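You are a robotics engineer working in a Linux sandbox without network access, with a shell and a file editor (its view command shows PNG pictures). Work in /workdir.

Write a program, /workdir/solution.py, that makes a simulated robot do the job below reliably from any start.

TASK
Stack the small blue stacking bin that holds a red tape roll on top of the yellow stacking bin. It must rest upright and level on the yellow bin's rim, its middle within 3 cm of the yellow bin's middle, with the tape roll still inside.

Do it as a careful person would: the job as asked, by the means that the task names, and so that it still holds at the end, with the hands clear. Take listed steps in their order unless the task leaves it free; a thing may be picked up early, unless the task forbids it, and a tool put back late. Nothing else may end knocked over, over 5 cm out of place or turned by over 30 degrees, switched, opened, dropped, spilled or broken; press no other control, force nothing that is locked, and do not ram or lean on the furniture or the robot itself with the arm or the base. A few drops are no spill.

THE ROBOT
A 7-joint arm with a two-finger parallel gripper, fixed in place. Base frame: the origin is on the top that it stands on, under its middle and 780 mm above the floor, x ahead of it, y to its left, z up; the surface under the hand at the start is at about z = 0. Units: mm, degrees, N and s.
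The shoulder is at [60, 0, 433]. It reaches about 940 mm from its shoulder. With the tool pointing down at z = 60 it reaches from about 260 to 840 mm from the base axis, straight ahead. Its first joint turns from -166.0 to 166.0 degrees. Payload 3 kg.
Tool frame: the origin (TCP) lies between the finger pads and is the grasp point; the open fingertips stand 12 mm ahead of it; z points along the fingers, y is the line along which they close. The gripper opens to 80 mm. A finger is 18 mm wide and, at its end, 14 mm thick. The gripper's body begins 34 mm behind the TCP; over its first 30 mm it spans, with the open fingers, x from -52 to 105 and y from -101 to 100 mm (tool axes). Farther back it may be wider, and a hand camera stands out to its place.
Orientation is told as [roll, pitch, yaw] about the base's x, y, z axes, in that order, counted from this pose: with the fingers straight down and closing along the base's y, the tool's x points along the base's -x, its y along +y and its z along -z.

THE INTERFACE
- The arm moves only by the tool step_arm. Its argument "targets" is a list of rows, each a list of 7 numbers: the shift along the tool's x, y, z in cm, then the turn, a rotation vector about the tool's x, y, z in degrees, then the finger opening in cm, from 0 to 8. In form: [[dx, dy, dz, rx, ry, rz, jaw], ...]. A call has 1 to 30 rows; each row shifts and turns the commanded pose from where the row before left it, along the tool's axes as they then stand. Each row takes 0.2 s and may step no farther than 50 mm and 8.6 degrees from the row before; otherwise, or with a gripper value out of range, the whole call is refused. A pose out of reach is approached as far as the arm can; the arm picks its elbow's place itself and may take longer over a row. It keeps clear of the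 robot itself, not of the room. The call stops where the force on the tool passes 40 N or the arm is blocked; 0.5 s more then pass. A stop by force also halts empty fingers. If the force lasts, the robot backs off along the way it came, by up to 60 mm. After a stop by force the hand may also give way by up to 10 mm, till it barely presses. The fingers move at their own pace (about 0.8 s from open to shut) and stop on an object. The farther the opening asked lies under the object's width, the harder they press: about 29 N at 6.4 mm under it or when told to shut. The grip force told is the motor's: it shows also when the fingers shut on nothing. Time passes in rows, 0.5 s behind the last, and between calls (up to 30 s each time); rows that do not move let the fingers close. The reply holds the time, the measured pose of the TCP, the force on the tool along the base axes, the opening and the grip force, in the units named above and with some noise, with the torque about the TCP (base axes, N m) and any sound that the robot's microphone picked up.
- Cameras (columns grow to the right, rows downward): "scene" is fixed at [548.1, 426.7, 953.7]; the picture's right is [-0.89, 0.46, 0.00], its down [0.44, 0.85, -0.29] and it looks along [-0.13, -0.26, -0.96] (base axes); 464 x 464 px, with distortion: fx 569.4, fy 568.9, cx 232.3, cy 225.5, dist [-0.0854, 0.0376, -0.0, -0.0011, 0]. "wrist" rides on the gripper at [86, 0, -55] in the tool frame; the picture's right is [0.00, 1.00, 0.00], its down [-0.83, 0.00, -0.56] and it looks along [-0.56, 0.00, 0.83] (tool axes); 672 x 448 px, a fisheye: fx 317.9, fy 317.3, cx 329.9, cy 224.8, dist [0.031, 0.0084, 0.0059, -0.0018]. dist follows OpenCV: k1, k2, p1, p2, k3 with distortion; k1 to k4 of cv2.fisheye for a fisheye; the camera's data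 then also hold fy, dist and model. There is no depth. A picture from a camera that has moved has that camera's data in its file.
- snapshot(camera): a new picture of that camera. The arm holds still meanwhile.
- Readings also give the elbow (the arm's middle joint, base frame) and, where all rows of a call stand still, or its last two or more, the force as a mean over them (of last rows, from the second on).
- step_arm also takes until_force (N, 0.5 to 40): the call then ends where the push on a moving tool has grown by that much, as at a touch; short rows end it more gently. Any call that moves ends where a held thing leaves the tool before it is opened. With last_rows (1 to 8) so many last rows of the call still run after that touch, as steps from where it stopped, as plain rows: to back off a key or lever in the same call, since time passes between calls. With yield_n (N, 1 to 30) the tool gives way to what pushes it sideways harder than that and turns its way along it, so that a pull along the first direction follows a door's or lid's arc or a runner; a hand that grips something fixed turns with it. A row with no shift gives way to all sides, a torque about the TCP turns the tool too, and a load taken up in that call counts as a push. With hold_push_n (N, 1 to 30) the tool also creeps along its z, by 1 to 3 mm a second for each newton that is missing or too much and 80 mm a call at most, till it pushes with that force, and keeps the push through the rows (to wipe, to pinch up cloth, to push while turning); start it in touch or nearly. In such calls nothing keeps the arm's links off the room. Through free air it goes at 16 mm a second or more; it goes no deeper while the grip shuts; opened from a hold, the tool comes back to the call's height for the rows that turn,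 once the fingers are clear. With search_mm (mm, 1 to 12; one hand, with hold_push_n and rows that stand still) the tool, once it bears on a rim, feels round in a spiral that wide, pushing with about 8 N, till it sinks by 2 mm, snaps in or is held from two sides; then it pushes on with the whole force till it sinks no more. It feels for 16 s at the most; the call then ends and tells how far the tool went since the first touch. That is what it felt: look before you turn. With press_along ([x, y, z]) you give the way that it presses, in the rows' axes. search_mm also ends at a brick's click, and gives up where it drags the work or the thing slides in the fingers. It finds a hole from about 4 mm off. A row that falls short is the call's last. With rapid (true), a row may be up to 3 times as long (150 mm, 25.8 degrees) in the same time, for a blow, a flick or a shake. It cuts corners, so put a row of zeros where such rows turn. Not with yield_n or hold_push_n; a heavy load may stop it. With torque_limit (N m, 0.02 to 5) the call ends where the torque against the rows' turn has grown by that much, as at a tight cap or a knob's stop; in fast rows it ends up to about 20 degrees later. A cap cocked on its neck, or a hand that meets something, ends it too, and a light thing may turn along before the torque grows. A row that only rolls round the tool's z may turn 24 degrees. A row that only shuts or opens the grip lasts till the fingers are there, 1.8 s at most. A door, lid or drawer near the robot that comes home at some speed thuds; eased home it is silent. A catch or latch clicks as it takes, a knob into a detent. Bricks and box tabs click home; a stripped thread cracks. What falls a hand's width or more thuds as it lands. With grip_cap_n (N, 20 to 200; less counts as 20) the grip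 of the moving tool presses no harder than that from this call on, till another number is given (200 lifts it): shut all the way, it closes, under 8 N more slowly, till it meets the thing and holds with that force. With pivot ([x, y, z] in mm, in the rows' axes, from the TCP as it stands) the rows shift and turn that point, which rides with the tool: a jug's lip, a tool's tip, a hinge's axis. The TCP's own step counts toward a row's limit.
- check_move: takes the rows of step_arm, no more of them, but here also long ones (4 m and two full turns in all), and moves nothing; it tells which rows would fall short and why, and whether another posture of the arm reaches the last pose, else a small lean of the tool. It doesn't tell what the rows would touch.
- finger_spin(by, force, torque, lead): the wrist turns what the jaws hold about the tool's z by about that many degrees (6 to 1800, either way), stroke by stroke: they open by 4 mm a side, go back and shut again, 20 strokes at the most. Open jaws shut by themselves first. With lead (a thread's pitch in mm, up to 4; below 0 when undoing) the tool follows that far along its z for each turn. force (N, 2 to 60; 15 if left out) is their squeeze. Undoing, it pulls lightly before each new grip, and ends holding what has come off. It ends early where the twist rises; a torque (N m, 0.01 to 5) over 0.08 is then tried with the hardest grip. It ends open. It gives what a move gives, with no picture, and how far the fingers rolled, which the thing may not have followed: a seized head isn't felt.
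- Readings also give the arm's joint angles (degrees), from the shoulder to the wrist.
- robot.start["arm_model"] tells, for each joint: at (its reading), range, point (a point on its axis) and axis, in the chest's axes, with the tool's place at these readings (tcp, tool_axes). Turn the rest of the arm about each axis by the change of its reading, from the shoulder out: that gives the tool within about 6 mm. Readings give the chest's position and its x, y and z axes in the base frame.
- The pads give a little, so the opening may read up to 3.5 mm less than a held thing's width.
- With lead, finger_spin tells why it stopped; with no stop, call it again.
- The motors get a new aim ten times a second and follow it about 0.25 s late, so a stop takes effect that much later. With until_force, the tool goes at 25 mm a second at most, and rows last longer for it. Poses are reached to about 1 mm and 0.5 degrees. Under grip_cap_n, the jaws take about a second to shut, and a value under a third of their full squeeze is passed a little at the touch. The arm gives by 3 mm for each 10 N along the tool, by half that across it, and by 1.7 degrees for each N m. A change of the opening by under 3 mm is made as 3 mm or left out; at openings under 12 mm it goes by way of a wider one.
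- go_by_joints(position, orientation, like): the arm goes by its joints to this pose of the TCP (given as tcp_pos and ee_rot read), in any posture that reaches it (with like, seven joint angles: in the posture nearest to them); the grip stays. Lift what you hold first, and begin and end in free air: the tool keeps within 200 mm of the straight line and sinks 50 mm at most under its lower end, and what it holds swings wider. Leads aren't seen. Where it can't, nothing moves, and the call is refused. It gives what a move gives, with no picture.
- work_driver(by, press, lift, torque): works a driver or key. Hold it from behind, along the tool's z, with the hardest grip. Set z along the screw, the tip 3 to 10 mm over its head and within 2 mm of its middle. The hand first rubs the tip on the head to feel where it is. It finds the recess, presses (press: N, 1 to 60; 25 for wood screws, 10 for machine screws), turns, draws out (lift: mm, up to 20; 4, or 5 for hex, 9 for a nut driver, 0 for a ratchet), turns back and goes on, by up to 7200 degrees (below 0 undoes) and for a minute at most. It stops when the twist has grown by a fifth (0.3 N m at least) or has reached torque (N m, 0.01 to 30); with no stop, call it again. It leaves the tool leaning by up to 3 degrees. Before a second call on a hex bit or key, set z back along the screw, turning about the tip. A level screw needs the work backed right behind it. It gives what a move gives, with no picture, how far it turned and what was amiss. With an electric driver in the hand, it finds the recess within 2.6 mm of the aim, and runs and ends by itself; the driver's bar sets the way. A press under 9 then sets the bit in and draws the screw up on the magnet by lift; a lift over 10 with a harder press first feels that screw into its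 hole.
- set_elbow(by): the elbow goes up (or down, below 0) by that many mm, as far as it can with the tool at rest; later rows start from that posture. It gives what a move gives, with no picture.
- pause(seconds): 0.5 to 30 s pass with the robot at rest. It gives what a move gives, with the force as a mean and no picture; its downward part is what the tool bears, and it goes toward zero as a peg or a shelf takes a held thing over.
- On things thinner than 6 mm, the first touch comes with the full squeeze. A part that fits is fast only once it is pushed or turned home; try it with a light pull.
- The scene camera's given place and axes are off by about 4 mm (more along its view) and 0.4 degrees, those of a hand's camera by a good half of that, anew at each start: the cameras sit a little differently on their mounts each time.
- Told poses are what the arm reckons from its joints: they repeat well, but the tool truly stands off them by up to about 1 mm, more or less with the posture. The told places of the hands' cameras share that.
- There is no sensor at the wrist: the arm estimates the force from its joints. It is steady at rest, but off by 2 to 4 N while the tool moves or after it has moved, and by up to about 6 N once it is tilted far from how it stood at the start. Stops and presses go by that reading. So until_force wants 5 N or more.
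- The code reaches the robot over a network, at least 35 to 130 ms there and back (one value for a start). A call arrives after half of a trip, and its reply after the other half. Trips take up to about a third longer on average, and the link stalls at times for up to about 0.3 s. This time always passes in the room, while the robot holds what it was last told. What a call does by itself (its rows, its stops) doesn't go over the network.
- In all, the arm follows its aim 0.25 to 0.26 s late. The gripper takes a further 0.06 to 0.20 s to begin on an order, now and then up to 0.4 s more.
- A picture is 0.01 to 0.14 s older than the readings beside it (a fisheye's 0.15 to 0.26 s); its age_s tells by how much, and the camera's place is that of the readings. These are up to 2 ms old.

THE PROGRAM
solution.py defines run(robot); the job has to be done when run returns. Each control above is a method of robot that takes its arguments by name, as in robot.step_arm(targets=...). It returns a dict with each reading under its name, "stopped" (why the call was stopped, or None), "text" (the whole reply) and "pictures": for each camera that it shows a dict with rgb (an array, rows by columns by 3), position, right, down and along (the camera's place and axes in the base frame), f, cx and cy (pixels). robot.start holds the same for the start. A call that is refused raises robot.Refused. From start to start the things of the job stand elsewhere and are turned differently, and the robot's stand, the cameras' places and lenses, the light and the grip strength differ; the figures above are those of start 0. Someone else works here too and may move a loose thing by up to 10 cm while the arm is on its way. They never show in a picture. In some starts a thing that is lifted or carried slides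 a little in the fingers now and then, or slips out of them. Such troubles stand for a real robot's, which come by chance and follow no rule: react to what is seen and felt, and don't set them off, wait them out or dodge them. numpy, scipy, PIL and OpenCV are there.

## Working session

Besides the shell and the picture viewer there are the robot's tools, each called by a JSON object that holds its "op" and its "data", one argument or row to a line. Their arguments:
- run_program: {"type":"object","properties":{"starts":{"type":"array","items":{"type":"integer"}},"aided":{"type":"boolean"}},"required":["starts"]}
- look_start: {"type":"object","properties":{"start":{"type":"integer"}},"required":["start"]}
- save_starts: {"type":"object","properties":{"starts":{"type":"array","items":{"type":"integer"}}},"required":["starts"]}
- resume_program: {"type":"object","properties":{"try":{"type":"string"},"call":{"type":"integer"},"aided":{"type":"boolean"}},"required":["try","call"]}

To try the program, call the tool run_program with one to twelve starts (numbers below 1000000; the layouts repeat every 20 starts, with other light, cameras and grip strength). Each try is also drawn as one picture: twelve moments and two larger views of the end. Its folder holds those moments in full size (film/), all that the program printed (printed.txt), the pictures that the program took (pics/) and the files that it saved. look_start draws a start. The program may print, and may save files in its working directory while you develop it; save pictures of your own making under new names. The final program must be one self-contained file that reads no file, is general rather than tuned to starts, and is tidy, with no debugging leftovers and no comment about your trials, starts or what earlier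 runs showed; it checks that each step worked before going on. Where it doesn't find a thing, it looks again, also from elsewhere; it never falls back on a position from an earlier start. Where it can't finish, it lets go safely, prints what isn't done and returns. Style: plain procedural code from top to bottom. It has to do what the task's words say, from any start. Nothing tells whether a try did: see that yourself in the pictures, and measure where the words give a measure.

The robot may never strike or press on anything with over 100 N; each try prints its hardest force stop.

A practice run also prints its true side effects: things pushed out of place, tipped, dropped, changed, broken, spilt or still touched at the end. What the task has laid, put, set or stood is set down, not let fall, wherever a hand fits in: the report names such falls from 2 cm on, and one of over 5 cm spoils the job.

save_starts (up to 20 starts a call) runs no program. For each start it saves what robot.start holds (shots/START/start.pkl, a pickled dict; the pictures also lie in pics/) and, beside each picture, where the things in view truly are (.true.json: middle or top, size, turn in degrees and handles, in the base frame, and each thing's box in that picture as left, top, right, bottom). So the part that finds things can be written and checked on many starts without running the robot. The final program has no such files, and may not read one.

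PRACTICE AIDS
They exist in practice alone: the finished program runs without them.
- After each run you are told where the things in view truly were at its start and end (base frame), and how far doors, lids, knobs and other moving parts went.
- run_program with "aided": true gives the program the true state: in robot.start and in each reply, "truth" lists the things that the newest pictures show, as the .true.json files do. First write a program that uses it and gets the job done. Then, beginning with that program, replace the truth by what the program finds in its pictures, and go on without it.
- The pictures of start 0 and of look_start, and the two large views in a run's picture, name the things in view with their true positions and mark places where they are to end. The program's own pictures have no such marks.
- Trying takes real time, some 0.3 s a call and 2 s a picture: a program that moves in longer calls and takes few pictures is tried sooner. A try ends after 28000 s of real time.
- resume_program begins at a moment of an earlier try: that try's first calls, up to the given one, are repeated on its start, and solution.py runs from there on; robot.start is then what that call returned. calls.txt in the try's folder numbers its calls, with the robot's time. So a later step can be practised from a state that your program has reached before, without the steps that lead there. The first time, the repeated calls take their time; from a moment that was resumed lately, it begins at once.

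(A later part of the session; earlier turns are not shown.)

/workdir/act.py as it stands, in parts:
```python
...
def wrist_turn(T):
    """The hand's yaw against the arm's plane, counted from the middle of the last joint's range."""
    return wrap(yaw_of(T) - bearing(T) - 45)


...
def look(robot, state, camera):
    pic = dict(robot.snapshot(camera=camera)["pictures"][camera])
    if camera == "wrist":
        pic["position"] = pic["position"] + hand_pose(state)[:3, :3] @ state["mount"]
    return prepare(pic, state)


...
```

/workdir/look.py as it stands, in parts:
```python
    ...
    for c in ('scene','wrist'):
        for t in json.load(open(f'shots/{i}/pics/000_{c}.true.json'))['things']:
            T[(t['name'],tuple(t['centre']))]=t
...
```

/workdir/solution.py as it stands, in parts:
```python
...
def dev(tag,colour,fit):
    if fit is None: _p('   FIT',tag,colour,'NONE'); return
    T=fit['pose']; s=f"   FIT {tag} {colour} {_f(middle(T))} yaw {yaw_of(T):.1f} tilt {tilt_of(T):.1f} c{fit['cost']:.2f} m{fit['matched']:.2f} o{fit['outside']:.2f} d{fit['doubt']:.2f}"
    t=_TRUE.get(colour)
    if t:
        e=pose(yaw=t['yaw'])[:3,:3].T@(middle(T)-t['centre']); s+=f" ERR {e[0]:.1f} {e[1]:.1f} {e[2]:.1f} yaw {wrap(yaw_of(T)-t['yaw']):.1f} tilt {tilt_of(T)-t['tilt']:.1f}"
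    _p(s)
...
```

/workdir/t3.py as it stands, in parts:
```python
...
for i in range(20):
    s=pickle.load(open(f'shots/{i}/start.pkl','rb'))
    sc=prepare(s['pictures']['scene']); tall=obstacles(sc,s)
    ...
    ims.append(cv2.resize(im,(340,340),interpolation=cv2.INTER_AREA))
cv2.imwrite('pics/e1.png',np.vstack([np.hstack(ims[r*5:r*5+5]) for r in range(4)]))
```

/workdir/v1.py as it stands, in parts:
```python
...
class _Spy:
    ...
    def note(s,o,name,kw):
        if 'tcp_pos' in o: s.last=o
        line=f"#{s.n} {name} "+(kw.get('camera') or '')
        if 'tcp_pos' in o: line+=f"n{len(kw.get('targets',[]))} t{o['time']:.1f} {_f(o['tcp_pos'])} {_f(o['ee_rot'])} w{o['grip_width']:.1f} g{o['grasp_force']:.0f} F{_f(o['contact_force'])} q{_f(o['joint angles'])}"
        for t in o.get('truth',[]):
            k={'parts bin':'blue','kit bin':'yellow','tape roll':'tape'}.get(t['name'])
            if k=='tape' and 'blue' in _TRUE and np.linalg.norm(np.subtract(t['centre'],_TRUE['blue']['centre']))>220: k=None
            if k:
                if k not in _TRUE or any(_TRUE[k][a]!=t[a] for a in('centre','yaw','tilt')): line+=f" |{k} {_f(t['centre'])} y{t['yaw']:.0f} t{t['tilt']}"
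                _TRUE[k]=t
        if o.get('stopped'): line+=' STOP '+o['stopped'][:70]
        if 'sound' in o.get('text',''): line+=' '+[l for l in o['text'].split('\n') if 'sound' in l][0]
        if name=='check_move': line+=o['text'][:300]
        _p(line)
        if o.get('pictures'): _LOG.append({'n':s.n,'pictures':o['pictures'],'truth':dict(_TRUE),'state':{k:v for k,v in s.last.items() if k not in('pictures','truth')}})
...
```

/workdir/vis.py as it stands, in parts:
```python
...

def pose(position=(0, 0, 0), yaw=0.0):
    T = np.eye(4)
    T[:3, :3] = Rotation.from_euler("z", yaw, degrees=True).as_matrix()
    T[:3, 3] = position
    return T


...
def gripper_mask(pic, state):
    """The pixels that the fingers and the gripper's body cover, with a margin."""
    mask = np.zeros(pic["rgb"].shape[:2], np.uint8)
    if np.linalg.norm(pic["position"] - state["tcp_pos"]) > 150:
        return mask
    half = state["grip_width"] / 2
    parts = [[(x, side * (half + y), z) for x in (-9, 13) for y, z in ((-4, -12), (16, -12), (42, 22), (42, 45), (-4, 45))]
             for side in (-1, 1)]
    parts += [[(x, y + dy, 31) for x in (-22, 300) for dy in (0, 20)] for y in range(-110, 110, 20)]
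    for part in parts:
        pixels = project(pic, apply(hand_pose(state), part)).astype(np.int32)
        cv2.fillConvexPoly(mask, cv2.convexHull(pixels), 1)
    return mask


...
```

```bash
cd /workdir && cp act.py act_v1.py && cp vis.py vis_v1.py && cat > main.py <<'E'
"""Stacks the blue bin that holds the red tape roll on the yellow bin.

The bins are found by fitting their shape to their coloured outlines. The blue one is pinched by a side wall
under its rim, carried over the yellow one and lowered until it bears; then the stack is checked from the side.
Lengths are in mm and angles in degrees. A pose is a 4 x 4 matrix in the base frame.
A bin's frame: origin under its middle, x across, y from the low front to the back, z up.
The hand's frame: origin at the TCP, y along the jaws, z up the fingers, the camera towards -x.
"""
import itertools

import cv2
import numpy as np
from scipy.ndimage import map_coordinates
from scipy.spatial.transform import Rotation

HALF_SIZE = {"blue": (70, 110), "yellow": (68, 120)}
HEIGHT = 75.0  # of both bins
WALL = 65.0  # from the blue bin's middle to a side wall
GRIP_HEIGHT = 52.0  # the pads lie under the rim, which catches on them if the wall slips
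CLEARANCE = 95.0  # over the yellow rim: enough even for a bin that swings down in the fingers
CARRY_LEVEL = HEIGHT + CLEARANCE + GRIP_HEIGHT
TRAVEL_LEVEL = 370.0  # the empty hand passes over everything on the table
OPEN, SHUT = 40.0, 0.0
ATTEMPTS = 5

# What a fit may change: shifts along x, y, z (0 to 2) and turns about them (3 to 5).
FLAT, LEVEL, LOOSE = [0, 1, 5], [0, 1, 2, 5], [0, 1, 2, 3, 4, 5]
CELLS = np.stack(np.meshgrid(np.arange(-400.0, 1100, 10), np.arange(-700.0, 1100, 10), 20.0), -1)[:, :, 0]


# Geometry

def pose(position=(0, 0, 0), yaw=0.0, roll=0.0, pitch=0.0):
    T = np.eye(4)
    T[:3, :3] = Rotation.from_euler("xyz", [roll, pitch, yaw], degrees=True).as_matrix()
    T[:3, 3] = position
    return T


def hand_pose(state):
    roll, pitch, yaw = state["ee_rot"]
    return pose(state["tcp_pos"], yaw, roll, pitch)


def apply(T, points):
    return np.asarray(points, float) @ T[:3, :3].T + T[:3, 3]


def raised(T, by):
    return pose([0, 0, by]) @ T


def at_level(T, z):
    return raised(T, z - T[2, 3])


def wrap(angle):
    return (angle + 180) % 360 - 180


def yaw_of(T):
    return np.degrees(np.arctan2(T[1, 0] - T[0, 1], T[0, 0] + T[1, 1]))


def tilt_of(T):
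    return np.degrees(np.arccos(np.clip(T[2, 2], -1, 1)))


def bearing(T):
    return np.degrees(np.arctan2(T[1, 3], T[0, 3]))


def reach(T):
    return np.hypot(T[0, 3], T[1, 3])


def middle(T):
    return apply(T, [0, 0, HEIGHT / 2])


def apart(A, B):
    """How far two poses of a bin differ; a degree counts as 2 mm."""
    turn = Rotation.from_matrix(A[:3, :3].T @ B[:3, :3]).magnitude()
    return np.linalg.norm(middle(A) - middle(B)) + 2 * np.degrees(turn)


def gaps(T, points, low, high):
    """Seen from above, how far each point lies outside (+) or inside (-) a box in the frame T."""
    local = (points[:, :2] - T[:2, 3]) @ pose(yaw=yaw_of(T))[:2, :2]
    out = np.maximum(low - local, local - high)
    return np.linalg.norm(np.maximum(out, 0), axis=1) + np.minimum(out.max(1), 0)


def corners(colour):
    """The corners of a bin's convex hull."""
    w, l = HALF_SIZE[colour]
    side = [(w, l, HEIGHT), (w, 34 - l, HEIGHT), (w - 3, -l, 40), (w - 3, 18 - l, 0), (w - 3, l, 0)]
    return np.array([(s * x, y, z) for s in (-1, 1) for x, y, z in side], float)


# Pictures

def project(pic, points):
    d = np.asarray(points, float) - pic["position"]
    x, y, z = d @ pic["right"], d @ pic["down"], d @ pic["along"]
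    k = pic["dist"]
    if pic["model"] == "fisheye":
        r = np.maximum(np.hypot(x, y), 1e-9)
        a = np.minimum(np.arctan2(r, z), 1.6)
        scale = a * np.polyval([k[3], k[2], k[1], k[0], 1], a * a) / r
        u, v = x * scale, y * scale
    else:
        x, y = x / np.maximum(z, 1), y / np.maximum(z, 1)
        r2 = np.minimum(x * x + y * y, 1.0)
        scale = np.polyval([k[4], k[1], k[0], 1], r2)
        u = x * scale + 2 * k[2] * x * y + k[3] * (r2 + 2 * x * x)
        v = y * scale + 2 * k[3] * x * y + k[2] * (r2 + 2 * y * y)
    return np.stack([pic["f"] * u + pic["cx"], pic["fy"] * v + pic["cy"]], -1)


def rays(pic, pixels):
    K = np.array([[pic["f"], 0, pic["cx"]], [0, pic["fy"], pic["cy"]], [0, 0, 1]])
    undistort = cv2.fisheye.undistortPoints if pic["model"] == "fisheye" else cv2.undistortPoints
    pixels = np.ascontiguousarray(pixels, float).reshape(-1, 1, 2)
    n = undistort(pixels, K, np.asarray(pic["dist"], float)).reshape(-1, 2)
    d = n[:, :1] * pic["right"] + n[:, 1:] * pic["down"] + pic["along"]
    return d / np.linalg.norm(d, axis=1, keepdims=True)


def at_height(origin, directions, z):
    return origin + directions * ((z - origin[2]) / np.minimum(directions[..., 2:], -1e-3))


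def sample(image, pixels):
    return map_coordinates(image.astype(np.float32), [pixels[..., 1], pixels[..., 0]], order=1, mode="nearest")


def morph(mask, operation, size):
    return cv2.morphologyEx(mask.astype(np.uint8), operation, np.ones((size, size), np.uint8))


def in_view(pic, pixels, margin=4):
    h, w = pic["rgb"].shape[:2]
    u, v = pixels[..., 0], pixels[..., 1]
    inside = (u > margin) & (u < w - 1 - margin) & (v > margin) & (v < h - 1 - margin)
    if pic["model"] == "fisheye":
        inside &= np.hypot(u - pic["cx"], v - pic["cy"]) < 1.05 * pic["f"]
    return inside


def gripper_mask(pic, state):
    """The pixels of a wrist picture that the fingers and the gripper's body cover, with a margin."""
    half = state["grip_width"] / 2
    finger = ((-4, -12), (16, -12), (42, 22), (42, 45), (-4, 45))
    parts = [[(x, side * (half + y), z) for x in (-9, 13) for y, z in finger] for side in (-1, 1)]
    parts += [[(x, y + dy, 31) for x in (-22, 300) for dy in (0, 20)] for y in range(-110, 110, 20)]
    mask = np.zeros(pic["rgb"].shape[:2], np.uint8)
    for part in parts:
        pixels = project(pic, apply(hand_pose(state), part)).astype(np.int32)
        cv2.fillConvexPoly(mask, cv2.convexHull(pixels), 1)
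    return mask


def prepare(pic, state, camera):
    """The picture with its colour cast taken out and with a mask for each colour of the job."""
    image = cv2.GaussianBlur(pic["rgb"].astype(np.float32), (0, 0), 0.7)
    some = image.reshape(-1, 3)[::7]
    high, low = some.max(1), some.min(1)
    grey = some[(high > 40) & (high < 245) & (high - low < 0.28 * high)]
    if len(grey) > 500:
        image /= np.median(grey / grey.mean(1, keepdims=True), 0)
    hue, sat, val = cv2.split(cv2.cvtColor(image / 255, cv2.COLOR_RGB2HSV))
    masks = {"blue": (hue > 195) & (hue < 245) & (sat > 0.4) & (val > 0.05),
             "yellow": (hue > 25) & (hue < 70) & (sat > 0.5) & (val > 0.12),
             "red": ((hue > 325) | (hue < 12)) & (sat > 0.45) & (val > 0.06)}
    pic = {**pic, "image": image, **{name: morph(mask, cv2.MORPH_OPEN, 2) for name, mask in masks.items()}}
    pic["gripper"] = np.zeros_like(pic["red"])
    if camera == "wrist":
        pic["gripper"] = gripper_mask(pic, state)
        pic["position"] = pic["position"] + state["camera_offset"] * hand_pose(state)[:3, 2]
    return pic


def map_table(pic, state):
    """Notes which cells of the table the scene picture shows, and which hold something dark and bulky, like a rack."""
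    pixels = project(pic, CELLS)
    seen = in_view(pic, pixels)
    sight = CELLS - pic["position"]
    sight /= np.linalg.norm(sight, axis=-1, keepdims=True)
    arm = [(0, 0, 100), (60, 0, 433), state["elbow"], *apply(hand_pose(state), [(0, 0, 230), (-25, 0, 60)])]
    for a, b in zip(arm, arm[1:]):
        for point in np.linspace(a, b, 6):
            seen &= np.linalg.norm(np.cross(sight, point - pic["position"]), axis=-1) > 125
    value = pic["image"].max(2)
    dark = (value < 0.42 * np.median(value)) & (morph(pic["blue"] | pic["yellow"], cv2.MORPH_DILATE, 11) == 0)
    dark = morph(seen & (sample(dark, pixels) > 0.5), cv2.MORPH_CLOSE, 5)
    bulky = dark & morph(dark | ~seen, cv2.MORPH_OPEN, 7)
    state["risk"][seen] = bulky[seen] & (np.linalg.norm(CELLS[seen], axis=-1) > 330)


def look(robot, state, camera):
    pic = prepare(robot.snapshot(camera=camera)["pictures"][camera], state, camera)
    if camera == "scene":
        map_table(pic, state)
    return pic


# Finding the bins

def patches(pic, colour):
    """Patches of a bin's colour: each with its place, its area, its red share and the rays to its sharp outline."""
    r, g, b = cv2.split(pic["image"])
    strength = b - r if colour == "blue" else (r + g) / 2 - b
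    mask = morph(pic["blue"] | pic["red"] if colour == "blue" else pic["yellow"], cv2.MORPH_CLOSE, 3)
    found = []
    for contour in cv2.findContours(mask, cv2.RETR_EXTERNAL, cv2.CHAIN_APPROX_NONE)[0]:
        if cv2.contourArea(contour) < 150:
            continue
        points = contour[:, 0].astype(float)
        flat = at_height(pic["position"], rays(pic, points), 55)[:, :2]
        moments = cv2.moments(flat.astype(np.float32))
        if moments["m00"] < 200 or np.ptp(flat, axis=0).max() > 3000:
            continue
        place = np.array([moments["m10"], moments["m01"]]) / moments["m00"]
        red = pic["red"][cv2.drawContours(np.zeros_like(mask), [contour], 0, 1, cv2.FILLED) > 0].mean()
        tangent = np.roll(points, -3, 0) - np.roll(points, 3, 0)
        outward = np.c_[-tangent[:, 1], tangent[:, 0]] / np.maximum(np.hypot(*tangent.T), 1e-6)[:, None]
        offsets = np.arange(-3.5, 3.1, 0.5)
        profile = sample(strength, points[:, None] + offsets[:, None] * outward[:, None])
        fall = np.maximum(-np.diff(profile, axis=1), 0)
        weight = fall ** 3 + 1e-9
        edge = points + (weight @ (offsets[1:] - 0.25) / weight.sum(1))[:, None] * outward
        sharp = in_view(pic, edge) & (fall.max(1) > 0.06 * np.abs(profile[:, 0]) + 1)
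        sharp &= sample(pic["gripper"], edge) < 0.3
        if colour == "yellow":
            sharp &= sample(pic["blue"], edge + 4 * outward) < 0.3
        if sharp.sum() > 10 and red < 0.5 and np.hypot(*place) < 1100:
            found.append({"place": place, "area": moments["m00"], "red": red, "rays": rays(pic, edge[sharp][::3])})
    return found


def outline(pic, colour, near):
    """The place of a bin's largest patch and the rays to the bin's outline, or None.

    With no pose to look near, the yellow bin is told by its size, the blue one by its size and by the roll in it."""
    found = patches(pic, colour)
    if near is None:
        likely = [p for p in found if 8000 < p["area"] < 70000 and (colour == "yellow" or p["red"] > 0.01)]
    else:
        likely = [p for p in found if np.linalg.norm(p["place"] - near[:2, 3]) < 230]
    if not likely:
        return None
    place = max(likely, key=lambda p: p["area"])["place"]
    return place, np.vstack([p["rays"] for p in found if np.linalg.norm(p["place"] - place) < 200])


def outline_error(pic, T, hull, directions):
    """How far each ray passes outside (+) or inside (-) the hull: in pixels, from close by in about mm."""
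    v = apply(T, hull) - pic["position"]
    first, second = np.triu_indices(len(hull), 1)
    normals = np.cross(v[first], v[second])
    normals /= np.maximum(np.linalg.norm(normals, axis=1, keepdims=True), 1e-9)
    normals = np.vstack([normals, -normals])
    normals = normals[(normals @ v.T).max(1) < 1e-6]
    unit = min(pic["f"], 0.9 * np.linalg.norm(apply(T, [0, 0, HEIGHT]) - pic["position"]))
    return (directions @ normals.T).max(1, initial=-1) * unit


def nudged(T, change):
    """A bin's pose shifted (mm) and turned about its middle (rotation vector, 1 = 0.01 rad)."""
    turn = Rotation.from_rotvec(change[3:] / 100).as_matrix()
    result = np.eye(4)
    result[:3, :3] = turn @ T[:3, :3]
    result[:3, 3] = middle(T) + turn @ (T[:3, 3] - middle(T)) + change[:3]
    return result


def fit_outline(pic, T, hull, directions, free):
    """Moves a bin until its hull fits the outline. Outline inside the hull counts little: the bin may be hidden there."""
    for scale in np.repeat([30, 15, 8, 4, 2, 1.5], 3):
        error = outline_error(pic, T, hull, directions)
        J = np.stack([outline_error(pic, nudged(T, 0.1 * np.eye(6)[k]), hull, directions) - error for k in free], 1) / 0.1
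        weight = 1 / (1 + (error / scale) ** 2)
        weight = np.where(error < 0, weight ** 2, weight)
        H = J.T @ (J * weight[:, None])
        change = np.zeros(6)
        change[free] = -np.linalg.solve(H + 0.05 * np.eye(len(free)), J.T @ (weight * error))
        T = nudged(T, change * min(1, 40 / (np.abs(change).max() + 1e-9)))
    error = outline_error(pic, T, hull, directions)
    cost = np.mean(np.where(error < 0, 1 - 1 / (1 + (error / 2) ** 2), np.log1p((error / 2) ** 2)))
    matched, outside = np.mean(np.abs(error) < 2.5), np.mean(error > 4)
    pinned = np.linalg.eigvalsh(H)[0] > 0.25
    return {"pose": T, "cost": cost if pinned else cost + 0.2,
            "fair": pinned and matched > 0.55 and outside < 0.15, "sure": pinned and matched > 0.8 and outside < 0.03}


def locate(pic, colour, near=None, free=FLAT):
    """The best fit of a bin to the picture, or None. Fits from many seeds are tried unless the one from near is sure."""
    seen = outline(pic, colour, near)
    if seen is None:
        return None
    place, directions = seen
    hull = corners(colour)
    levels = (0, HEIGHT) if colour == "blue" else (0,)
    seeds = [pose([*place, z], yaw) for z in levels for yaw in range(0, 360, 45)]
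    if near is None:
        return min((fit_outline(pic, seed, hull, directions, free) for seed in seeds), key=lambda fit: fit["cost"])
    fit = fit_outline(pic, near, hull, directions, free)
    if fit["sure"] and apart(fit["pose"], near) < 30:
        return fit
    seeds += [near @ pose([x, y, 0]) for x, y in ((60, 0), (-60, 0), (0, 70), (0, -70))]
    fits = [fit] + [fit_outline(pic, seed, hull, directions, free) for seed in seeds]
    return min(fits, key=lambda fit: fit["cost"] + apart(fit["pose"], near) / 4000)


def measure(pic, colour, near, free=FLAT):
    """A bin's pose if the picture pins it down, else None."""
    fit = locate(pic, colour, near, free)
    return fit["pose"] if fit and fit["fair"] else None


def measure_blue(pic, near):
    """The blue bin's pose at any height; it counts as tilted only where that fits clearly better."""
    level = locate(pic, "blue", pose(near[:3, 3], yaw_of(near)), LEVEL)
    if level is None:
        return None
    loose = locate(pic, "blue", level["pose"], LOOSE)
    tilted = tilt_of(loose["pose"]) > 4 and loose["cost"] < 0.6 * level["cost"]
    fit = loose if tilted else level
    return fit["pose"] if fit["fair"] else None


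def roll_in(pic, blue):
    """Where along the blue bin the red roll lies, or None if it doesn't show in it."""
    pixels = np.argwhere(pic["red"])[:, ::-1]
    if len(pixels) < 40:
        return None
    points = at_height(apply(np.linalg.inv(blue), pic["position"]), rays(pic, pixels) @ blue[:3, :3], 20)
    points = points[(np.abs(points[:, :2]) < HALF_SIZE["blue"]).all(1)]
    return np.percentile(points[:, 1], [3, 97]).mean() if len(points) >= 40 else None


def strayed(pic, yellow):
    """Whether yellow shows well outside the place where the yellow bin was measured."""
    seen = outline(pic, "yellow", yellow)
    return seen is not None and np.sum(outline_error(pic, yellow, corners("yellow"), seen[1]) > 15) > 10


# Moving

def wrist_turn(T):
    """The hand's yaw against the arm's plane, counted from the middle of the last joint's range."""
    return wrap(yaw_of(T) - bearing(T) - 45)


def path(start, goal, step=40.0, turn=7.0, pivot=(0, 0, 0)):
    """Hand poses from start to goal: the pivot goes straight but keeps off the base, the wrist turns within its range."""
    yaw = wrist_turn(goal) - wrist_turn(start) + wrap(bearing(goal) - bearing(start))
    lean = Rotation.from_matrix(start[:3, :3].T @ pose(yaw=-yaw)[:3, :3] @ goal[:3, :3]).as_rotvec()
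    angle = abs(yaw) + np.degrees(np.linalg.norm(lean))
    a, b = apply(start, pivot), apply(goal, pivot)
    line = np.linspace(a, b, 41)
    radius = np.maximum(np.hypot(line[:, 0], line[:, 1]), 1)
    line[:, :2] *= np.maximum(1, min(380, radius[0], radius[-1]) / radius)[:, None]
    way = np.r_[0, np.cumsum(np.linalg.norm(np.diff(line, axis=0), axis=1))]
    length = way[-1] + np.radians(angle) * np.linalg.norm(pivot)
    poses = []
    for s in np.linspace(0, 1, 1 + int(np.ceil(max(length / step, angle / turn, 1)))):
        T = pose(yaw=s * yaw)
        T[:3, :3] = T[:3, :3] @ start[:3, :3] @ Rotation.from_rotvec(s * lean).as_matrix()
        T[:3, 3] = [np.interp(s * way[-1], way, line[:, k]) for k in range(3)] - T[:3, :3] @ pivot
        poses.append(T)
    return poses


def move(robot, state, goal, jaw, step=40.0, turn=7.0, pivot=(0, 0, 0), **guard):
    """Moves the hand to the goal and tells whether it got there."""
    to_tool = np.array([-1, 1, -1])
    poses = path(hand_pose(state), goal, step, turn, pivot)
    rows = []
    for a, b in zip(poses, poses[1:]):
        change = np.linalg.inv(a) @ b
        rotation = Rotation.from_matrix(change[:3, :3]).as_rotvec(degrees=True)
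        rows.append(np.r_[to_tool * change[:3, 3] / 10, to_tool * rotation, jaw / 10].tolist())
    for first in range(0, len(rows), 30):
        state.update(robot.step_arm(targets=rows[first:first + 30], **guard))
        if state["stopped"]:
            return False
    return apart(hand_pose(state), goal) < 15


def set_jaws(robot, state, jaw):
    state.update(robot.step_arm(targets=[[0, 0, 0, 0, 0, 0, jaw / 10]]))


def require(condition, trouble):
    if not condition:
        raise RuntimeError(trouble)


def travel(robot, state, goal):
    """Takes the open hand up, across and down to the goal, and tells whether it got there."""
    for T in (at_level(hand_pose(state), TRAVEL_LEVEL), at_level(goal, TRAVEL_LEVEL), goal):
        if apart(hand_pose(state), T) > 10 and not move(robot, state, T, OPEN):
            require(not state["stopped"], "the hand met something on its way")
    return apart(hand_pose(state), goal) < 15


def lookouts(state, place, distance):
    """Hand poses high up on the robot's side of a place, with the wrist camera facing it; the nearest come first."""
    poses = []
    for swing in (-60, 0, 60):
        T = pose([*place[:2], TRAVEL_LEVEL], bearing(pose(place)) + swing) @ pose([-distance, 0, 0])
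        T[:2, 3] *= np.clip(reach(T), 380, 750) / reach(T)
        if -60 < bearing(T) < 100:
            poses.append(T)
    hand = hand_pose(state)
    return sorted(poses, key=lambda T: len(path(hand, T)))


def pinching(state):
    """Whether the jaws are shut on something as thin as the bin's wall."""
    return 2 < state["grip_width"] < 8


def bin_middle(grip):
    """The middle of the held bin in the hand's frame, at the height of the TCP."""
    return np.linalg.inv(grip)[:3, 3] * [1, 1, 0]


def carry(robot, state, goal, grip):
    """Moves the held bin, shuts the jaws again if they have given way, and checks that they still hold the wall."""
    arrived = move(robot, state, goal, SHUT, step=25, turn=6, pivot=bin_middle(grip))
    for _ in range(3):
        if state["grip_width"] >= 8:
            set_jaws(robot, state, SHUT)
    require(pinching(state), "the blue bin slipped from the grip")
    require(arrived, "the blue bin could not be carried all the way")


def lower(robot, state, rest):
    """Lowers the held bin and tells whether it bears on something before the hand is well under its resting pose."""
    move(robot, state, raised(rest, 14), SHUT, step=5, until_force=8)
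    move(robot, state, raised(rest, -8), SHUT, step=1.5, until_force=6)
    return bool(state["stopped"])


def release(robot, state):
    """Opens the jaws and draws the fingers off along themselves."""
    set_jaws(robot, state, OPEN)
    state["taken_at"] = None
    if state["tcp_pos"][2] < CARRY_LEVEL:
        move(robot, state, hand_pose(state) @ pose([0, 0, 70]), OPEN, step=20)


def let_go(robot, state):
    """Frees the hand after a trouble: a bin that it still holds is first set down where it was taken."""
    if state["taken_at"] is not None and state["grip_width"] > 2:
        for T in (hand_pose(state), state["taken_at"]):
            move(robot, state, at_level(T, max(CARRY_LEVEL, T[2, 3])), SHUT, step=25, turn=6)
        lower(robot, state, at_level(hand_pose(state), GRIP_HEIGHT))
    release(robot, state)


# Planning

def side_grips():
    """The hand's poses in the blue bin's frame: on either side wall, with the camera towards either end."""
    return [pose([side * WALL, 0, GRIP_HEIGHT], yaw) for side in (-1, 1) for yaw in (-90, 90)]


def resting_pose(yellow, flip, grip):
    """The hand's pose when the blue bin stands on the yellow one."""
    return yellow @ pose([0, 0, HEIGHT], flip) @ grip


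def peek_pose(rest, grip):
    """Above the resting pose, shifted and leaning so that the wrist camera sees the yellow bin past the held one."""
    inward = np.sign(bin_middle(grip)[1])
    return raised(rest, CLEARANCE + 10) @ pose([-35, 25 * inward, 0], roll=15 * inward)


def plan(state, blue, yellow, grips):
    """The grip, and the way round to set the bin down, that best keep clear of things and of the arm's limits."""
    nearby = (state["risk"] > 0) & (np.linalg.norm(CELLS - (middle(blue) + middle(yellow)) / 2, axis=-1) < 600)
    cells, risk = CELLS[nearby], state["risk"][nearby]
    blue_size, yellow_size = np.array(HALF_SIZE["blue"]), np.array(HALF_SIZE["yellow"])
    options = []
    for grip, flip in itertools.product(grips, (0, 180)):
        pick, rest = blue @ grip, resting_pose(yellow, flip, grip)
        way = path(pick, peek_pose(rest, grip), 60, 15, bin_middle(grip)) + [rest]
        gap = np.min([gaps(T, cells, (-105, -101), (52, 101)) for T in way]
                     + [gaps(T @ np.linalg.inv(grip), cells, -blue_size, blue_size) for T in way], axis=0)
        cost = 2 * np.max(risk * (70 - gap), initial=0)
        if pick[2, 3] < HEIGHT + 20:
            fingers = apply(pick, [(x, y, 0) for x in (-12, 12) for y in (-55, -30, 30, 55)])
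            cost += 5 * max(0, 12 - gaps(yellow, fingers, -yellow_size, yellow_size).min())
        cost += 3 * (middle(blue)[2] - pick[2, 3])  # of a leaning bin, take the upper wall
        cost += max(0, max(map(reach, way)) - 790) + max(0, 350 - min(map(reach, way))) / 2
        cost += 2 * max(0, max(abs(wrist_turn(T)) for T in way) - 140)
        cost += abs(wrist_turn(rest) - wrist_turn(pick)) / 10 + flip / 9
        options.append((cost, grip, flip))
    return min(options, key=lambda option: option[0])[1:]


# The job

def survey(robot, state):
    """Finds both bins. While the arm hides one or a fit is in doubt, it looks again from elsewhere."""
    scene = robot.start["pictures"]["scene"]
    best = {}
    for lookout in [None] + lookouts(state, at_height(scene["position"], np.array(scene["along"]), 0), 400):
        if lookout is not None:
            travel(robot, state, lookout)
        for camera in ("scene", "wrist"):
            pic = look(robot, state, camera)
            for colour, near in (("blue", None), ("yellow", state["yellow"])):
                fit = locate(pic, colour, near)
                if fit and (colour not in best or fit["cost"] < best[colour]["cost"]):
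                    best[colour] = fit
            if len(best) == 2 and all(fit["sure"] for fit in best.values()):
                break
        else:
            continue
        break
    state["yellow"] = best["yellow"]["pose"] if "yellow" in best and best["yellow"]["fair"] else None
    require("blue" in best, "no blue bin with a red roll in it was found")
    require(state["yellow"] is not None, "the yellow bin was not found")
    return best["blue"]["pose"]


def approach(robot, state, blue):
    """Measures the blue bin from above, and gives its pose and the grip to take."""
    for _ in range(4):
        grip, flip = plan(state, blue, state["yellow"], side_grips())
        above = pose(middle(blue) + [0, 0, 165], yaw_of(blue @ grip)) @ pose([-35, 0, 0])
        require(travel(robot, state, above), "the blue bin is out of reach")
        pic = look(robot, state, "wrist")
        expected, blue = blue, measure_blue(pic, blue)
        require(blue is not None, "the blue bin is not where it was seen")
        require(tilt_of(blue) < 45, "the blue bin has tipped over")
        require(roll_in(pic, blue) is not None, "the tape roll is not in the blue bin")
        for level in (0, HEIGHT):
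            if tilt_of(blue) < 1 and abs(blue[2, 3] - level) < 15:  # the bin's known height corrects the camera's
                state["camera_offset"] += level - blue[2, 3]
                blue = at_level(blue, level)
        if apart(expected, blue) < 30:
            return blue, grip, flip
    raise RuntimeError("the blue bin was not found twice in the same place")


def pick_up(robot, state, blue, grip):
    """Looks once more from just over the wall, pinches it and lifts the bin. Gives the pose in which the bin stood."""
    require(move(robot, state, blue @ grip @ pose([0, 0, 50]), OPEN), "the hand did not get over the blue bin's wall")
    pic = look(robot, state, "wrist")
    expected, blue = blue, measure(pic, "blue", blue)
    require(blue is not None and apart(expected, blue) < 25, "the blue bin has moved")
    pick = blue @ grip
    require(move(robot, state, pick, OPEN, step=10, until_force=12), "the fingers did not get round the blue bin's wall")
    set_jaws(robot, state, SHUT)
    require(pinching(state), "the fingers missed the blue bin's wall")
    before, after = roll_in(pic, blue), roll_in(look(robot, state, "wrist"), blue)
    require(before is None or (after is not None and abs(after - before) < 25), "the blue bin moved as it was gripped")
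    state["taken_at"] = pick
    carry(robot, state, at_level(pick, max(CARRY_LEVEL, pick[2, 3] + CLEARANCE)), grip)
    return blue


def put_on(robot, state, blue, grip, flip):
    """Measures the yellow bin from just above it and sets the blue one on its rim. Gives the blue bin's new pose."""
    lifted = hand_pose(state)
    for _ in range(6):
        expected = state["yellow"]
        carry(robot, state, peek_pose(resting_pose(expected, flip, grip), grip), grip)
        yellow = measure(look(robot, state, "wrist"), "yellow", expected)
        peeked = yellow is not None
        if not peeked:
            carry(robot, state, lifted, grip)
            yellow = measure(look(robot, state, "scene"), "yellow", expected)
            require(yellow is not None, "the yellow bin was lost from sight")
        state["yellow"] = yellow
        if not peeked or apart(expected, yellow) > 30:
            flip = plan(state, blue, yellow, [grip])[1]
            continue
        rest = resting_pose(yellow, flip, grip)
        carry(robot, state, raised(rest, CLEARANCE), grip)
        carry(robot, state, raised(rest, 30), grip)
        in_place = not any(strayed(look(robot, state, camera), yellow) for camera in ("scene", "wrist"))
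        if in_place and lower(robot, state, rest):
            release(robot, state)
            return rest @ np.linalg.inv(grip)
        carry(robot, state, raised(rest, CLEARANCE), grip)
    raise RuntimeError("the blue bin could not be lined up with the yellow one")


def inspect(robot, state, expected):
    """Checks the stack from the side; a fault counts only if no view shows the stack to be right."""
    fault = "the stack could not be seen"
    for lookout in lookouts(state, middle(expected), 130):
        travel(robot, state, lookout)
        pic = look(robot, state, "wrist")
        blue, yellow = measure_blue(pic, expected), measure(pic, "yellow", state["yellow"])
        if blue is None or yellow is None:
            continue
        offset = np.linalg.norm(middle(blue)[:2] - middle(yellow)[:2])
        if tilt_of(blue) > 4 or abs(blue[2, 3] - HEIGHT) > 12:
            fault = "the blue bin does not rest level on the yellow bin's rim"
        elif offset > 24:
            fault = f"the blue bin stands {offset:.0f} mm off the yellow bin's middle"
        elif roll_in(pic, blue) is None:
            fault = "the tape roll is not in the blue bin"
        else:
            return offset
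    raise RuntimeError(fault)


def run(robot):
    state = dict(robot.start, camera_offset=0.0, yellow=None, taken_at=None)
    state["risk"] = np.full(CELLS.shape[:2], 0.07)  # a cell not yet seen counts a little, an obstacle counts 1
    for attempt in range(1, ATTEMPTS + 1):
        try:
            blue = survey(robot, state)
            blue, grip, flip = approach(robot, state, blue)
            blue = pick_up(robot, state, blue, grip)
            blue = put_on(robot, state, blue, grip, flip)
            offset = inspect(robot, state, blue)
            print(f"Done: the blue bin rests level on the yellow one, {offset:.0f} mm off its middle, with the roll inside.")
            return
        except (RuntimeError, robot.Refused) as trouble:
            print(f"Attempt {attempt}: {trouble}.")
            let_go(robot, state)
    print("Not done: the blue bin with its tape roll was not seen to rest level on the yellow bin.")
E
cat > shim.py <<'E'


import pickle as _pk, builtins as _bi
_OUT=open('dev.txt','w')
def _p(*a): _bi.print(*a,file=_OUT,flush=True)
def print(*a): _bi.print(*a); _p('>>',*a)
_LOG=[]; _TRUE={}
def _f(v): return '['+' '.join(f'{x:.0f}' for x in v)+']'
_locate=locate
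def locate(pic,colour,near=None,free=FLAT):
    import sys
    fit=_locate(pic,colour,near,free)
    fr=sys._getframe(1)
    while fr.f_code.co_name in('measure','measure_blue'): fr=fr.f_back
    tag=f"{fr.f_code.co_name} {pic['model'][:4]} {len(free)} {colour}"
    if fit is None: _p('   FIT',tag,'NONE'); return fit
    T=fit['pose']; s=f"   FIT {tag} {_f(middle(T))} yaw {yaw_of(T):.1f} tilt {tilt_of(T):.1f} c{fit['cost']:.2f} {'sure' if fit['sure'] else 'fair' if fit['fair'] else 'POOR'}"
    t=_TRUE.get(colour)
    if t:
        e=pose(yaw=t['yaw'])[:3,:3].T@(middle(T)-t['centre']); s+=f" ERR {e[0]:.1f} {e[1]:.1f} {e[2]:.1f} {wrap(yaw_of(T)-t['yaw']):.1f} {tilt_of(T)-t['tilt']:.1f}"
    _p(s); return fit
_plan=plan
def plan(*a):
    g,f=_plan(*a); _p('   plan',g[0,3],round(yaw_of(g)),f); return g,f
_roll_in=roll_in
def roll_in(*a):
    r=_roll_in(*a); _p('   roll',r if r is None else round(r)); return r
_strayed=strayed
def strayed(pic,y):
    s=outline(pic,'yellow',y); r=_strayed(pic,y)
    if s is not None: _p('   stray',pic['model'][:4],r,np.sort(outline_error(pic,y,corners('yellow'),s[1]))[::-1][[0,min(10,len(s[1])-1)]].round())
    return r
class _Spy:
    def __init__(s,r): s.r=r; s.start=r.start; s.Refused=r.Refused; s.n=0; s.last=r.start; s.note(r.start,'start',{})
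    def note(s,o,name,kw):
        if 'tcp_pos' in o: s.last=o
        line=f"#{s.n} {name[:4]} "+(kw.get('camera') or '')
        if 'tcp_pos' in o: line+=f"n{len(kw.get('targets',[]))} t{o['time']:.1f} {_f(o['tcp_pos'])} {_f(o['ee_rot'])} w{o['grip_width']:.1f} g{o['grasp_force']:.0f} F{_f(o['contact_force'])} q{_f(o['joint angles'])}"
        for t in o.get('truth',[]):
            k={'parts bin':'blue','kit bin':'yellow','tape roll':'tape'}.get(t['name'])
            if k=='tape' and 'blue' in _TRUE and np.linalg.norm(np.subtract(t['centre'],_TRUE['blue']['centre']))>220: k=None
            if k:
                if k not in _TRUE or any(_TRUE[k][a]!=t[a] for a in('centre','yaw','tilt')): line+=f" |{k} {_f(t['centre'])} y{t['yaw']:.0f} t{t['tilt']}"
                _TRUE[k]=t
        if o.get('stopped'): line+=' STOP '+o['stopped'][:70]
        if 'sound' in o.get('text',''): line+=' '+[l for l in o['text'].split('\n') if 'sound' in l][0]
        _p(line)
        if o.get('pictures'): _LOG.append({'n':s.n,'pictures':o['pictures'],'truth':dict(_TRUE),'state':{k:v for k,v in s.last.items() if k not in('pictures','truth')}})
    def __getattr__(s,name):
        def call(**kw):
            o=getattr(s.r,name)(**kw); s.n+=1; s.note(o,name,kw); return o
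        return call
_run=run
def run(robot):
    try: _run(_Spy(robot))
    finally: _pk.dump(_LOG,open('log.pkl','wb'))
E
cat > ov.py <<'E'
import sys,pickle
exec(open('main.py').read())
def prep(e,cam=None,off=0.0):
    cam=cam or list(e['pictures'])[-1]
    return prepare(e['pictures'][cam],dict(e['state'],camera_offset=off),cam)
def draw(e,cam=None):
    cam=cam or list(e['pictures'])[-1]
    p=prep(e,cam); im=p['rgb'][...,::-1].copy(); cv2.drawContours(im,cv2.findContours(p['gripper'],0,1)[0],-1,(0,0,255),1)
    for c in ('blue','yellow'):
        for b in patches(p,c):
            for u in project(p,p['position']+b['rays']*100): cv2.circle(im,(int(round(u[0])),int(round(u[1]))),1,(0,255,0) if c=='blue' else (255,0,255),-1)
    cv2.putText(im,e.get('tag','')+str(e['n']),(5,20),0,.7,(0,0,255),2)
    return cv2.resize(im,(504,336)) if cam=='wrist' else cv2.copyMakeBorder(cv2.resize(im,(336,336)),0,0,84,84,0)
def sheet(ims,name='pics/e1.png',w=3):
    ims=ims+[ims[0]*0]*(-len(ims)%w)
    cv2.imwrite(name,np.vstack([np.hstack(ims[i:i+w]) for i in range(0,len(ims),w)]))
if __name__=='__main__':
    ims=[]
    for a in sys.argv[1:]:
        d,_,ns=a.partition(':'); L=pickle.load(open(f'runs/{d}/log.pkl','rb'))
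        ims+=[draw(dict(e,tag=d[9:]+':')) for e in L if not ns or str(e['n']) in ns.split(',')]
    sheet(ims)
E
cat > t5.py <<'E'
exec(open('main.py').read())
import pickle,os,json,sys,time
ids=sorted(int(d) for d in os.listdir('shots'))
ims={}; lines={}
for i in sorted(ids,key=lambda i:(i%20,i)):
    s=pickle.load(open(f'shots/{i}/start.pkl','rb')); st=dict(s,camera_offset=0.,risk=np.full(CELLS.shape[:2],0.07))
    tr={}
    for c in('scene','wrist'):
        for t in json.load(open(f'shots/{i}/pics/000_{c}.true.json'))['things']: tr.setdefault(t['name'],t)
    t0=time.time()
    sc=prepare(s['pictures']['scene'],st,'scene'); wr=prepare(s['pictures']['wrist'],st,'wrist'); map_table(sc,st)
    line=f"{i}:"
    T={}
    for c,n in(('blue','parts bin'),('yellow','kit bin')):
        t=tr[n]; T[c]=pose([*t['centre'][:2],0],t['yaw'])
        for p in(sc,wr):
            f=locate(p,c)
            if f is None:
                if p is sc: line+=f" {c[0]}-scene none"
                continue
            e=np.linalg.norm(middle(f['pose'])-t['centre']); a=wrap(yaw_of(f['pose'])-t['yaw'])
            if ((e>20 or abs(a)>3) and f['fair']) or (p is sc and not f['sure']): line+=f" [{c[0]} {p['model'][:4]} {e:.0f} {a:.0f} c{f['cost']:.2f} {int(f['fair'])}{int(f['sure'])}]"
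    t1=time.time(); g,f=plan(st,T['blue'],T['yellow'],side_grips())
    lines.setdefault(i%20,[]).append(f"{line} {g[0,3]:.0f},{yaw_of(g):.0f},{f}")
    im=sc['rgb'][...,::-1].copy()
    for p in project(sc,CELLS[st['risk']==1]): cv2.circle(im,tuple(int(v) for v in p),2,(0,0,255),-1)
    for p in project(sc,CELLS[st['risk']==0.07]): cv2.circle(im,tuple(int(v) for v in p),0,(255,0,0),-1)
    pl=resting_pose(T['yellow'],f,g)
    for X,c in((T['blue']@g,(0,255,0)),(pl,(255,0,255))):
        q=apply(X,[(-105,-101,0),(-105,101,0),(52,101,0),(52,-101,0)]); q[:,2]=20
        cv2.polylines(im,[project(sc,q).astype(np.int32)],True,c,2)
    cv2.putText(im,str(i),(5,30),0,1,(0,255,0),2)
    ims[i]=cv2.resize(im,(170,170),interpolation=cv2.INTER_AREA)
for l in lines: print(l,' | '.join(lines[l]))
print(t1-t0,time.time()-t1)
L=list(ims.values()); L+=[L[0]*0]*(-len(L)%10)
cv2.imwrite('pics/e1.png',np.vstack([np.hstack(L[r:r+10]) for r in range(0,len(L),10)]))
E
python t5.py
```

```text
0 0: -65,90,180 | 40: -65,90,180 | 60: -65,90,180
1 1: 65,-90,0 | 41: 65,-90,0 | 61: 65,-90,0 | 81: [b radi 5 0 c0.28 10] 65,-90,0 | 101: 65,-90,0 | 121: 65,-90,0 | 141: 65,-90,0 | 161: 65,-90,0
2 2: 65,90,0 | 42: 65,90,0 | 62: 65,-90,0
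3 3: -65,90,0 | 43: -65,-90,0 | 63: -65,90,0
4 4: -65,90,0 | 44: -65,90,0 | 64: -65,90,0
5 5: -65,-90,180 | 45: -65,-90,180 | 65: [b radi 2 0 c0.30 10] [y radi 3 -179 c0.40 10] -65,-90,180
6 6: -65,-90,180 | 46: -65,-90,180 | 66: -65,90,0
7 7: [y radi 3 -0 c0.30 10] 65,90,0 | 47: -65,-90,0 | 67: 65,90,0
8 8: -65,90,0 | 48: -65,90,0 | 68: [y fish 20 -180 c0.25 10] 65,90,0
9 9: -65,90,180 | 49: -65,90,180 | 69: -65,90,180 | 89: -65,90,180 | 109: -65,90,180 | 129: -65,90,180 | 149: -65,90,180
10 10: -65,90,0 | 50: -65,-90,180 | 70: -65,-90,180
11 11: [y radi 1 0 c0.25 10] -65,-90,0 | 51: 65,-90,0 | 71: 65,-90,0
12 12: 65,90,0 | 52: [y fish 42 -89 c0.30 10] 65,90,0 | 72: 65,90,0
13 13: -65,90,0 | 53: 65,-90,180 | 73: -65,90,0 | 93: -65,90,0 | 113: -65,90,0 | 133: -65,90,0
14 14: 65,-90,0 | 54: 65,-90,0 | 74: -65,-90,0
15 15: [y radi 4 0 c0.26 10] 65,90,0 | 55: 65,90,0 | 75: 65,90,0
16 16: 65,-90,0 | 56: 65,90,0 | 76: -65,-90,0
17 17: 65,-90,0 | 57: 65,-90,0 | 77: 65,-90,0 | 97: 65,-90,0 | 117: 65,-90,0 | 137: 65,-90,0 | 157: 65,-90,0
18 18: 65,90,0 | 58: 65,90,0 | 78: 65,90,0
19 19: 65,90,0 | 59: 65,90,0 | 79: -65,90,0 | 99: -65,90,0 | 119: -65,90,0 | 139: 65,90,0 | 159: 65,90,0
2.1625771522521973 0.5600860118865967
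```

View /workdir/pics/e1.png

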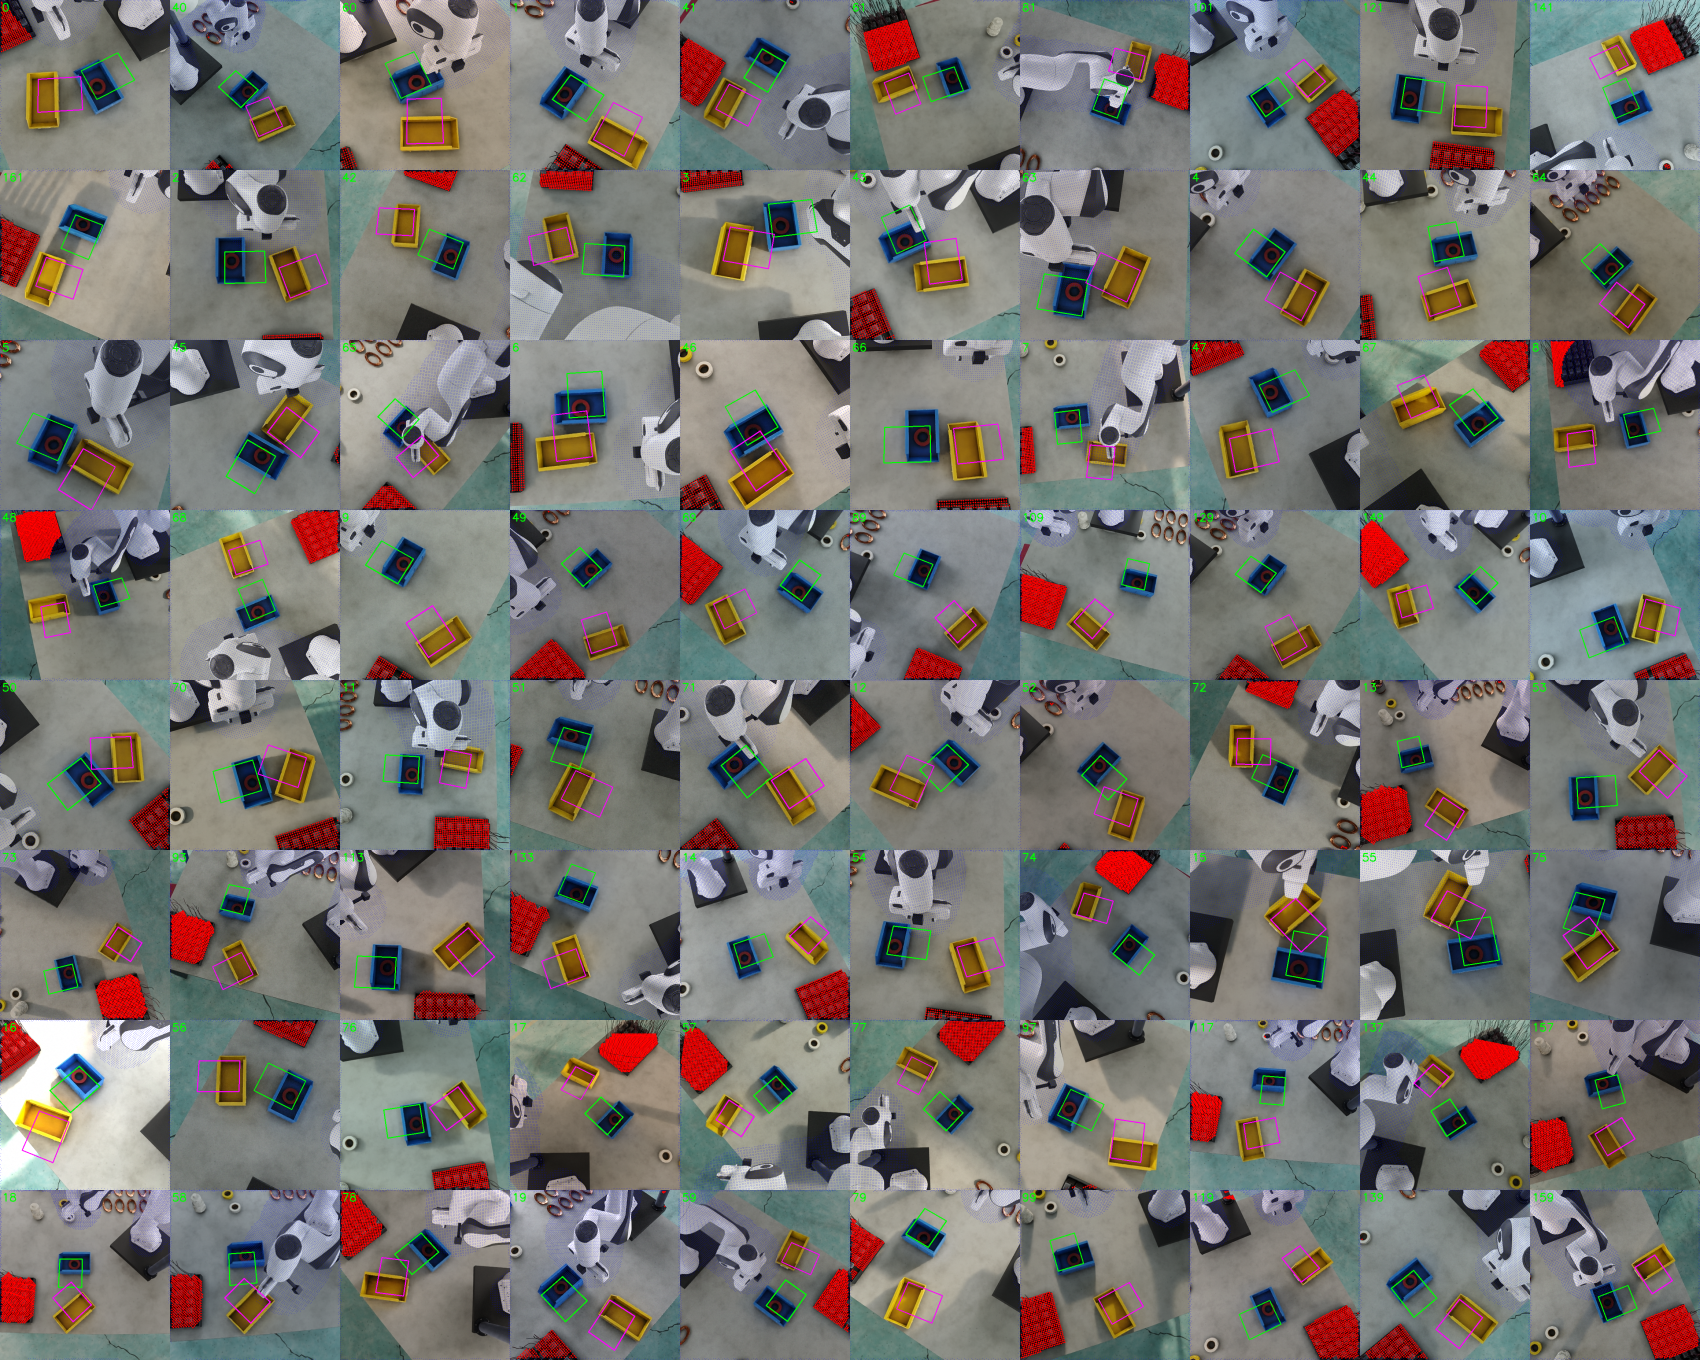

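```bash
cd /workdir && cat main.py shim.py > solution.py && cat > summ.py <<'E'
import sys,glob,re
for d in sorted(glob.glob(f'runs/{sys.argv[1]}_start*'),key=lambda d:int(d.split('start')[1])):
    t=open(d+'/dev.txt').read().split('\n'); print('==',d[5:])
    for l in t:
        if l.startswith('>>') and 'Done' in l: print('  ',l[:70].replace('the blue bin rests level on the yellow one',''))
        elif l.startswith('>>') or ('STOP' in l and 'changed by' not in l) or 'sound' in l: print('  ',l[:200])
        elif 'FIT' in l and 'survey' not in l:
            m=re.search(r'ERR (.*)',l); e=[abs(float(x)) for x in m.group(1).split()] if m else [99]*5
            if 'sure' not in l or 'put_on' in l or e[0]>5 or e[1]>9 or e[2]>7 or min(e[3],180-e[3])>1.5 or e[4]>2.5: print(re.sub(r'\[.*?\] yaw \S+ ','',l))
        elif 'stray' in l and (('True' in l) or float(l.split()[-1].strip('[]'))>8): print(l)
        elif re.search(r' w(\S+) g[1-9]',l) and float(re.search(r' w(\S+) g',l).group(1))>5: print('  ',l[:200])
E
```

```text
(no output)
```

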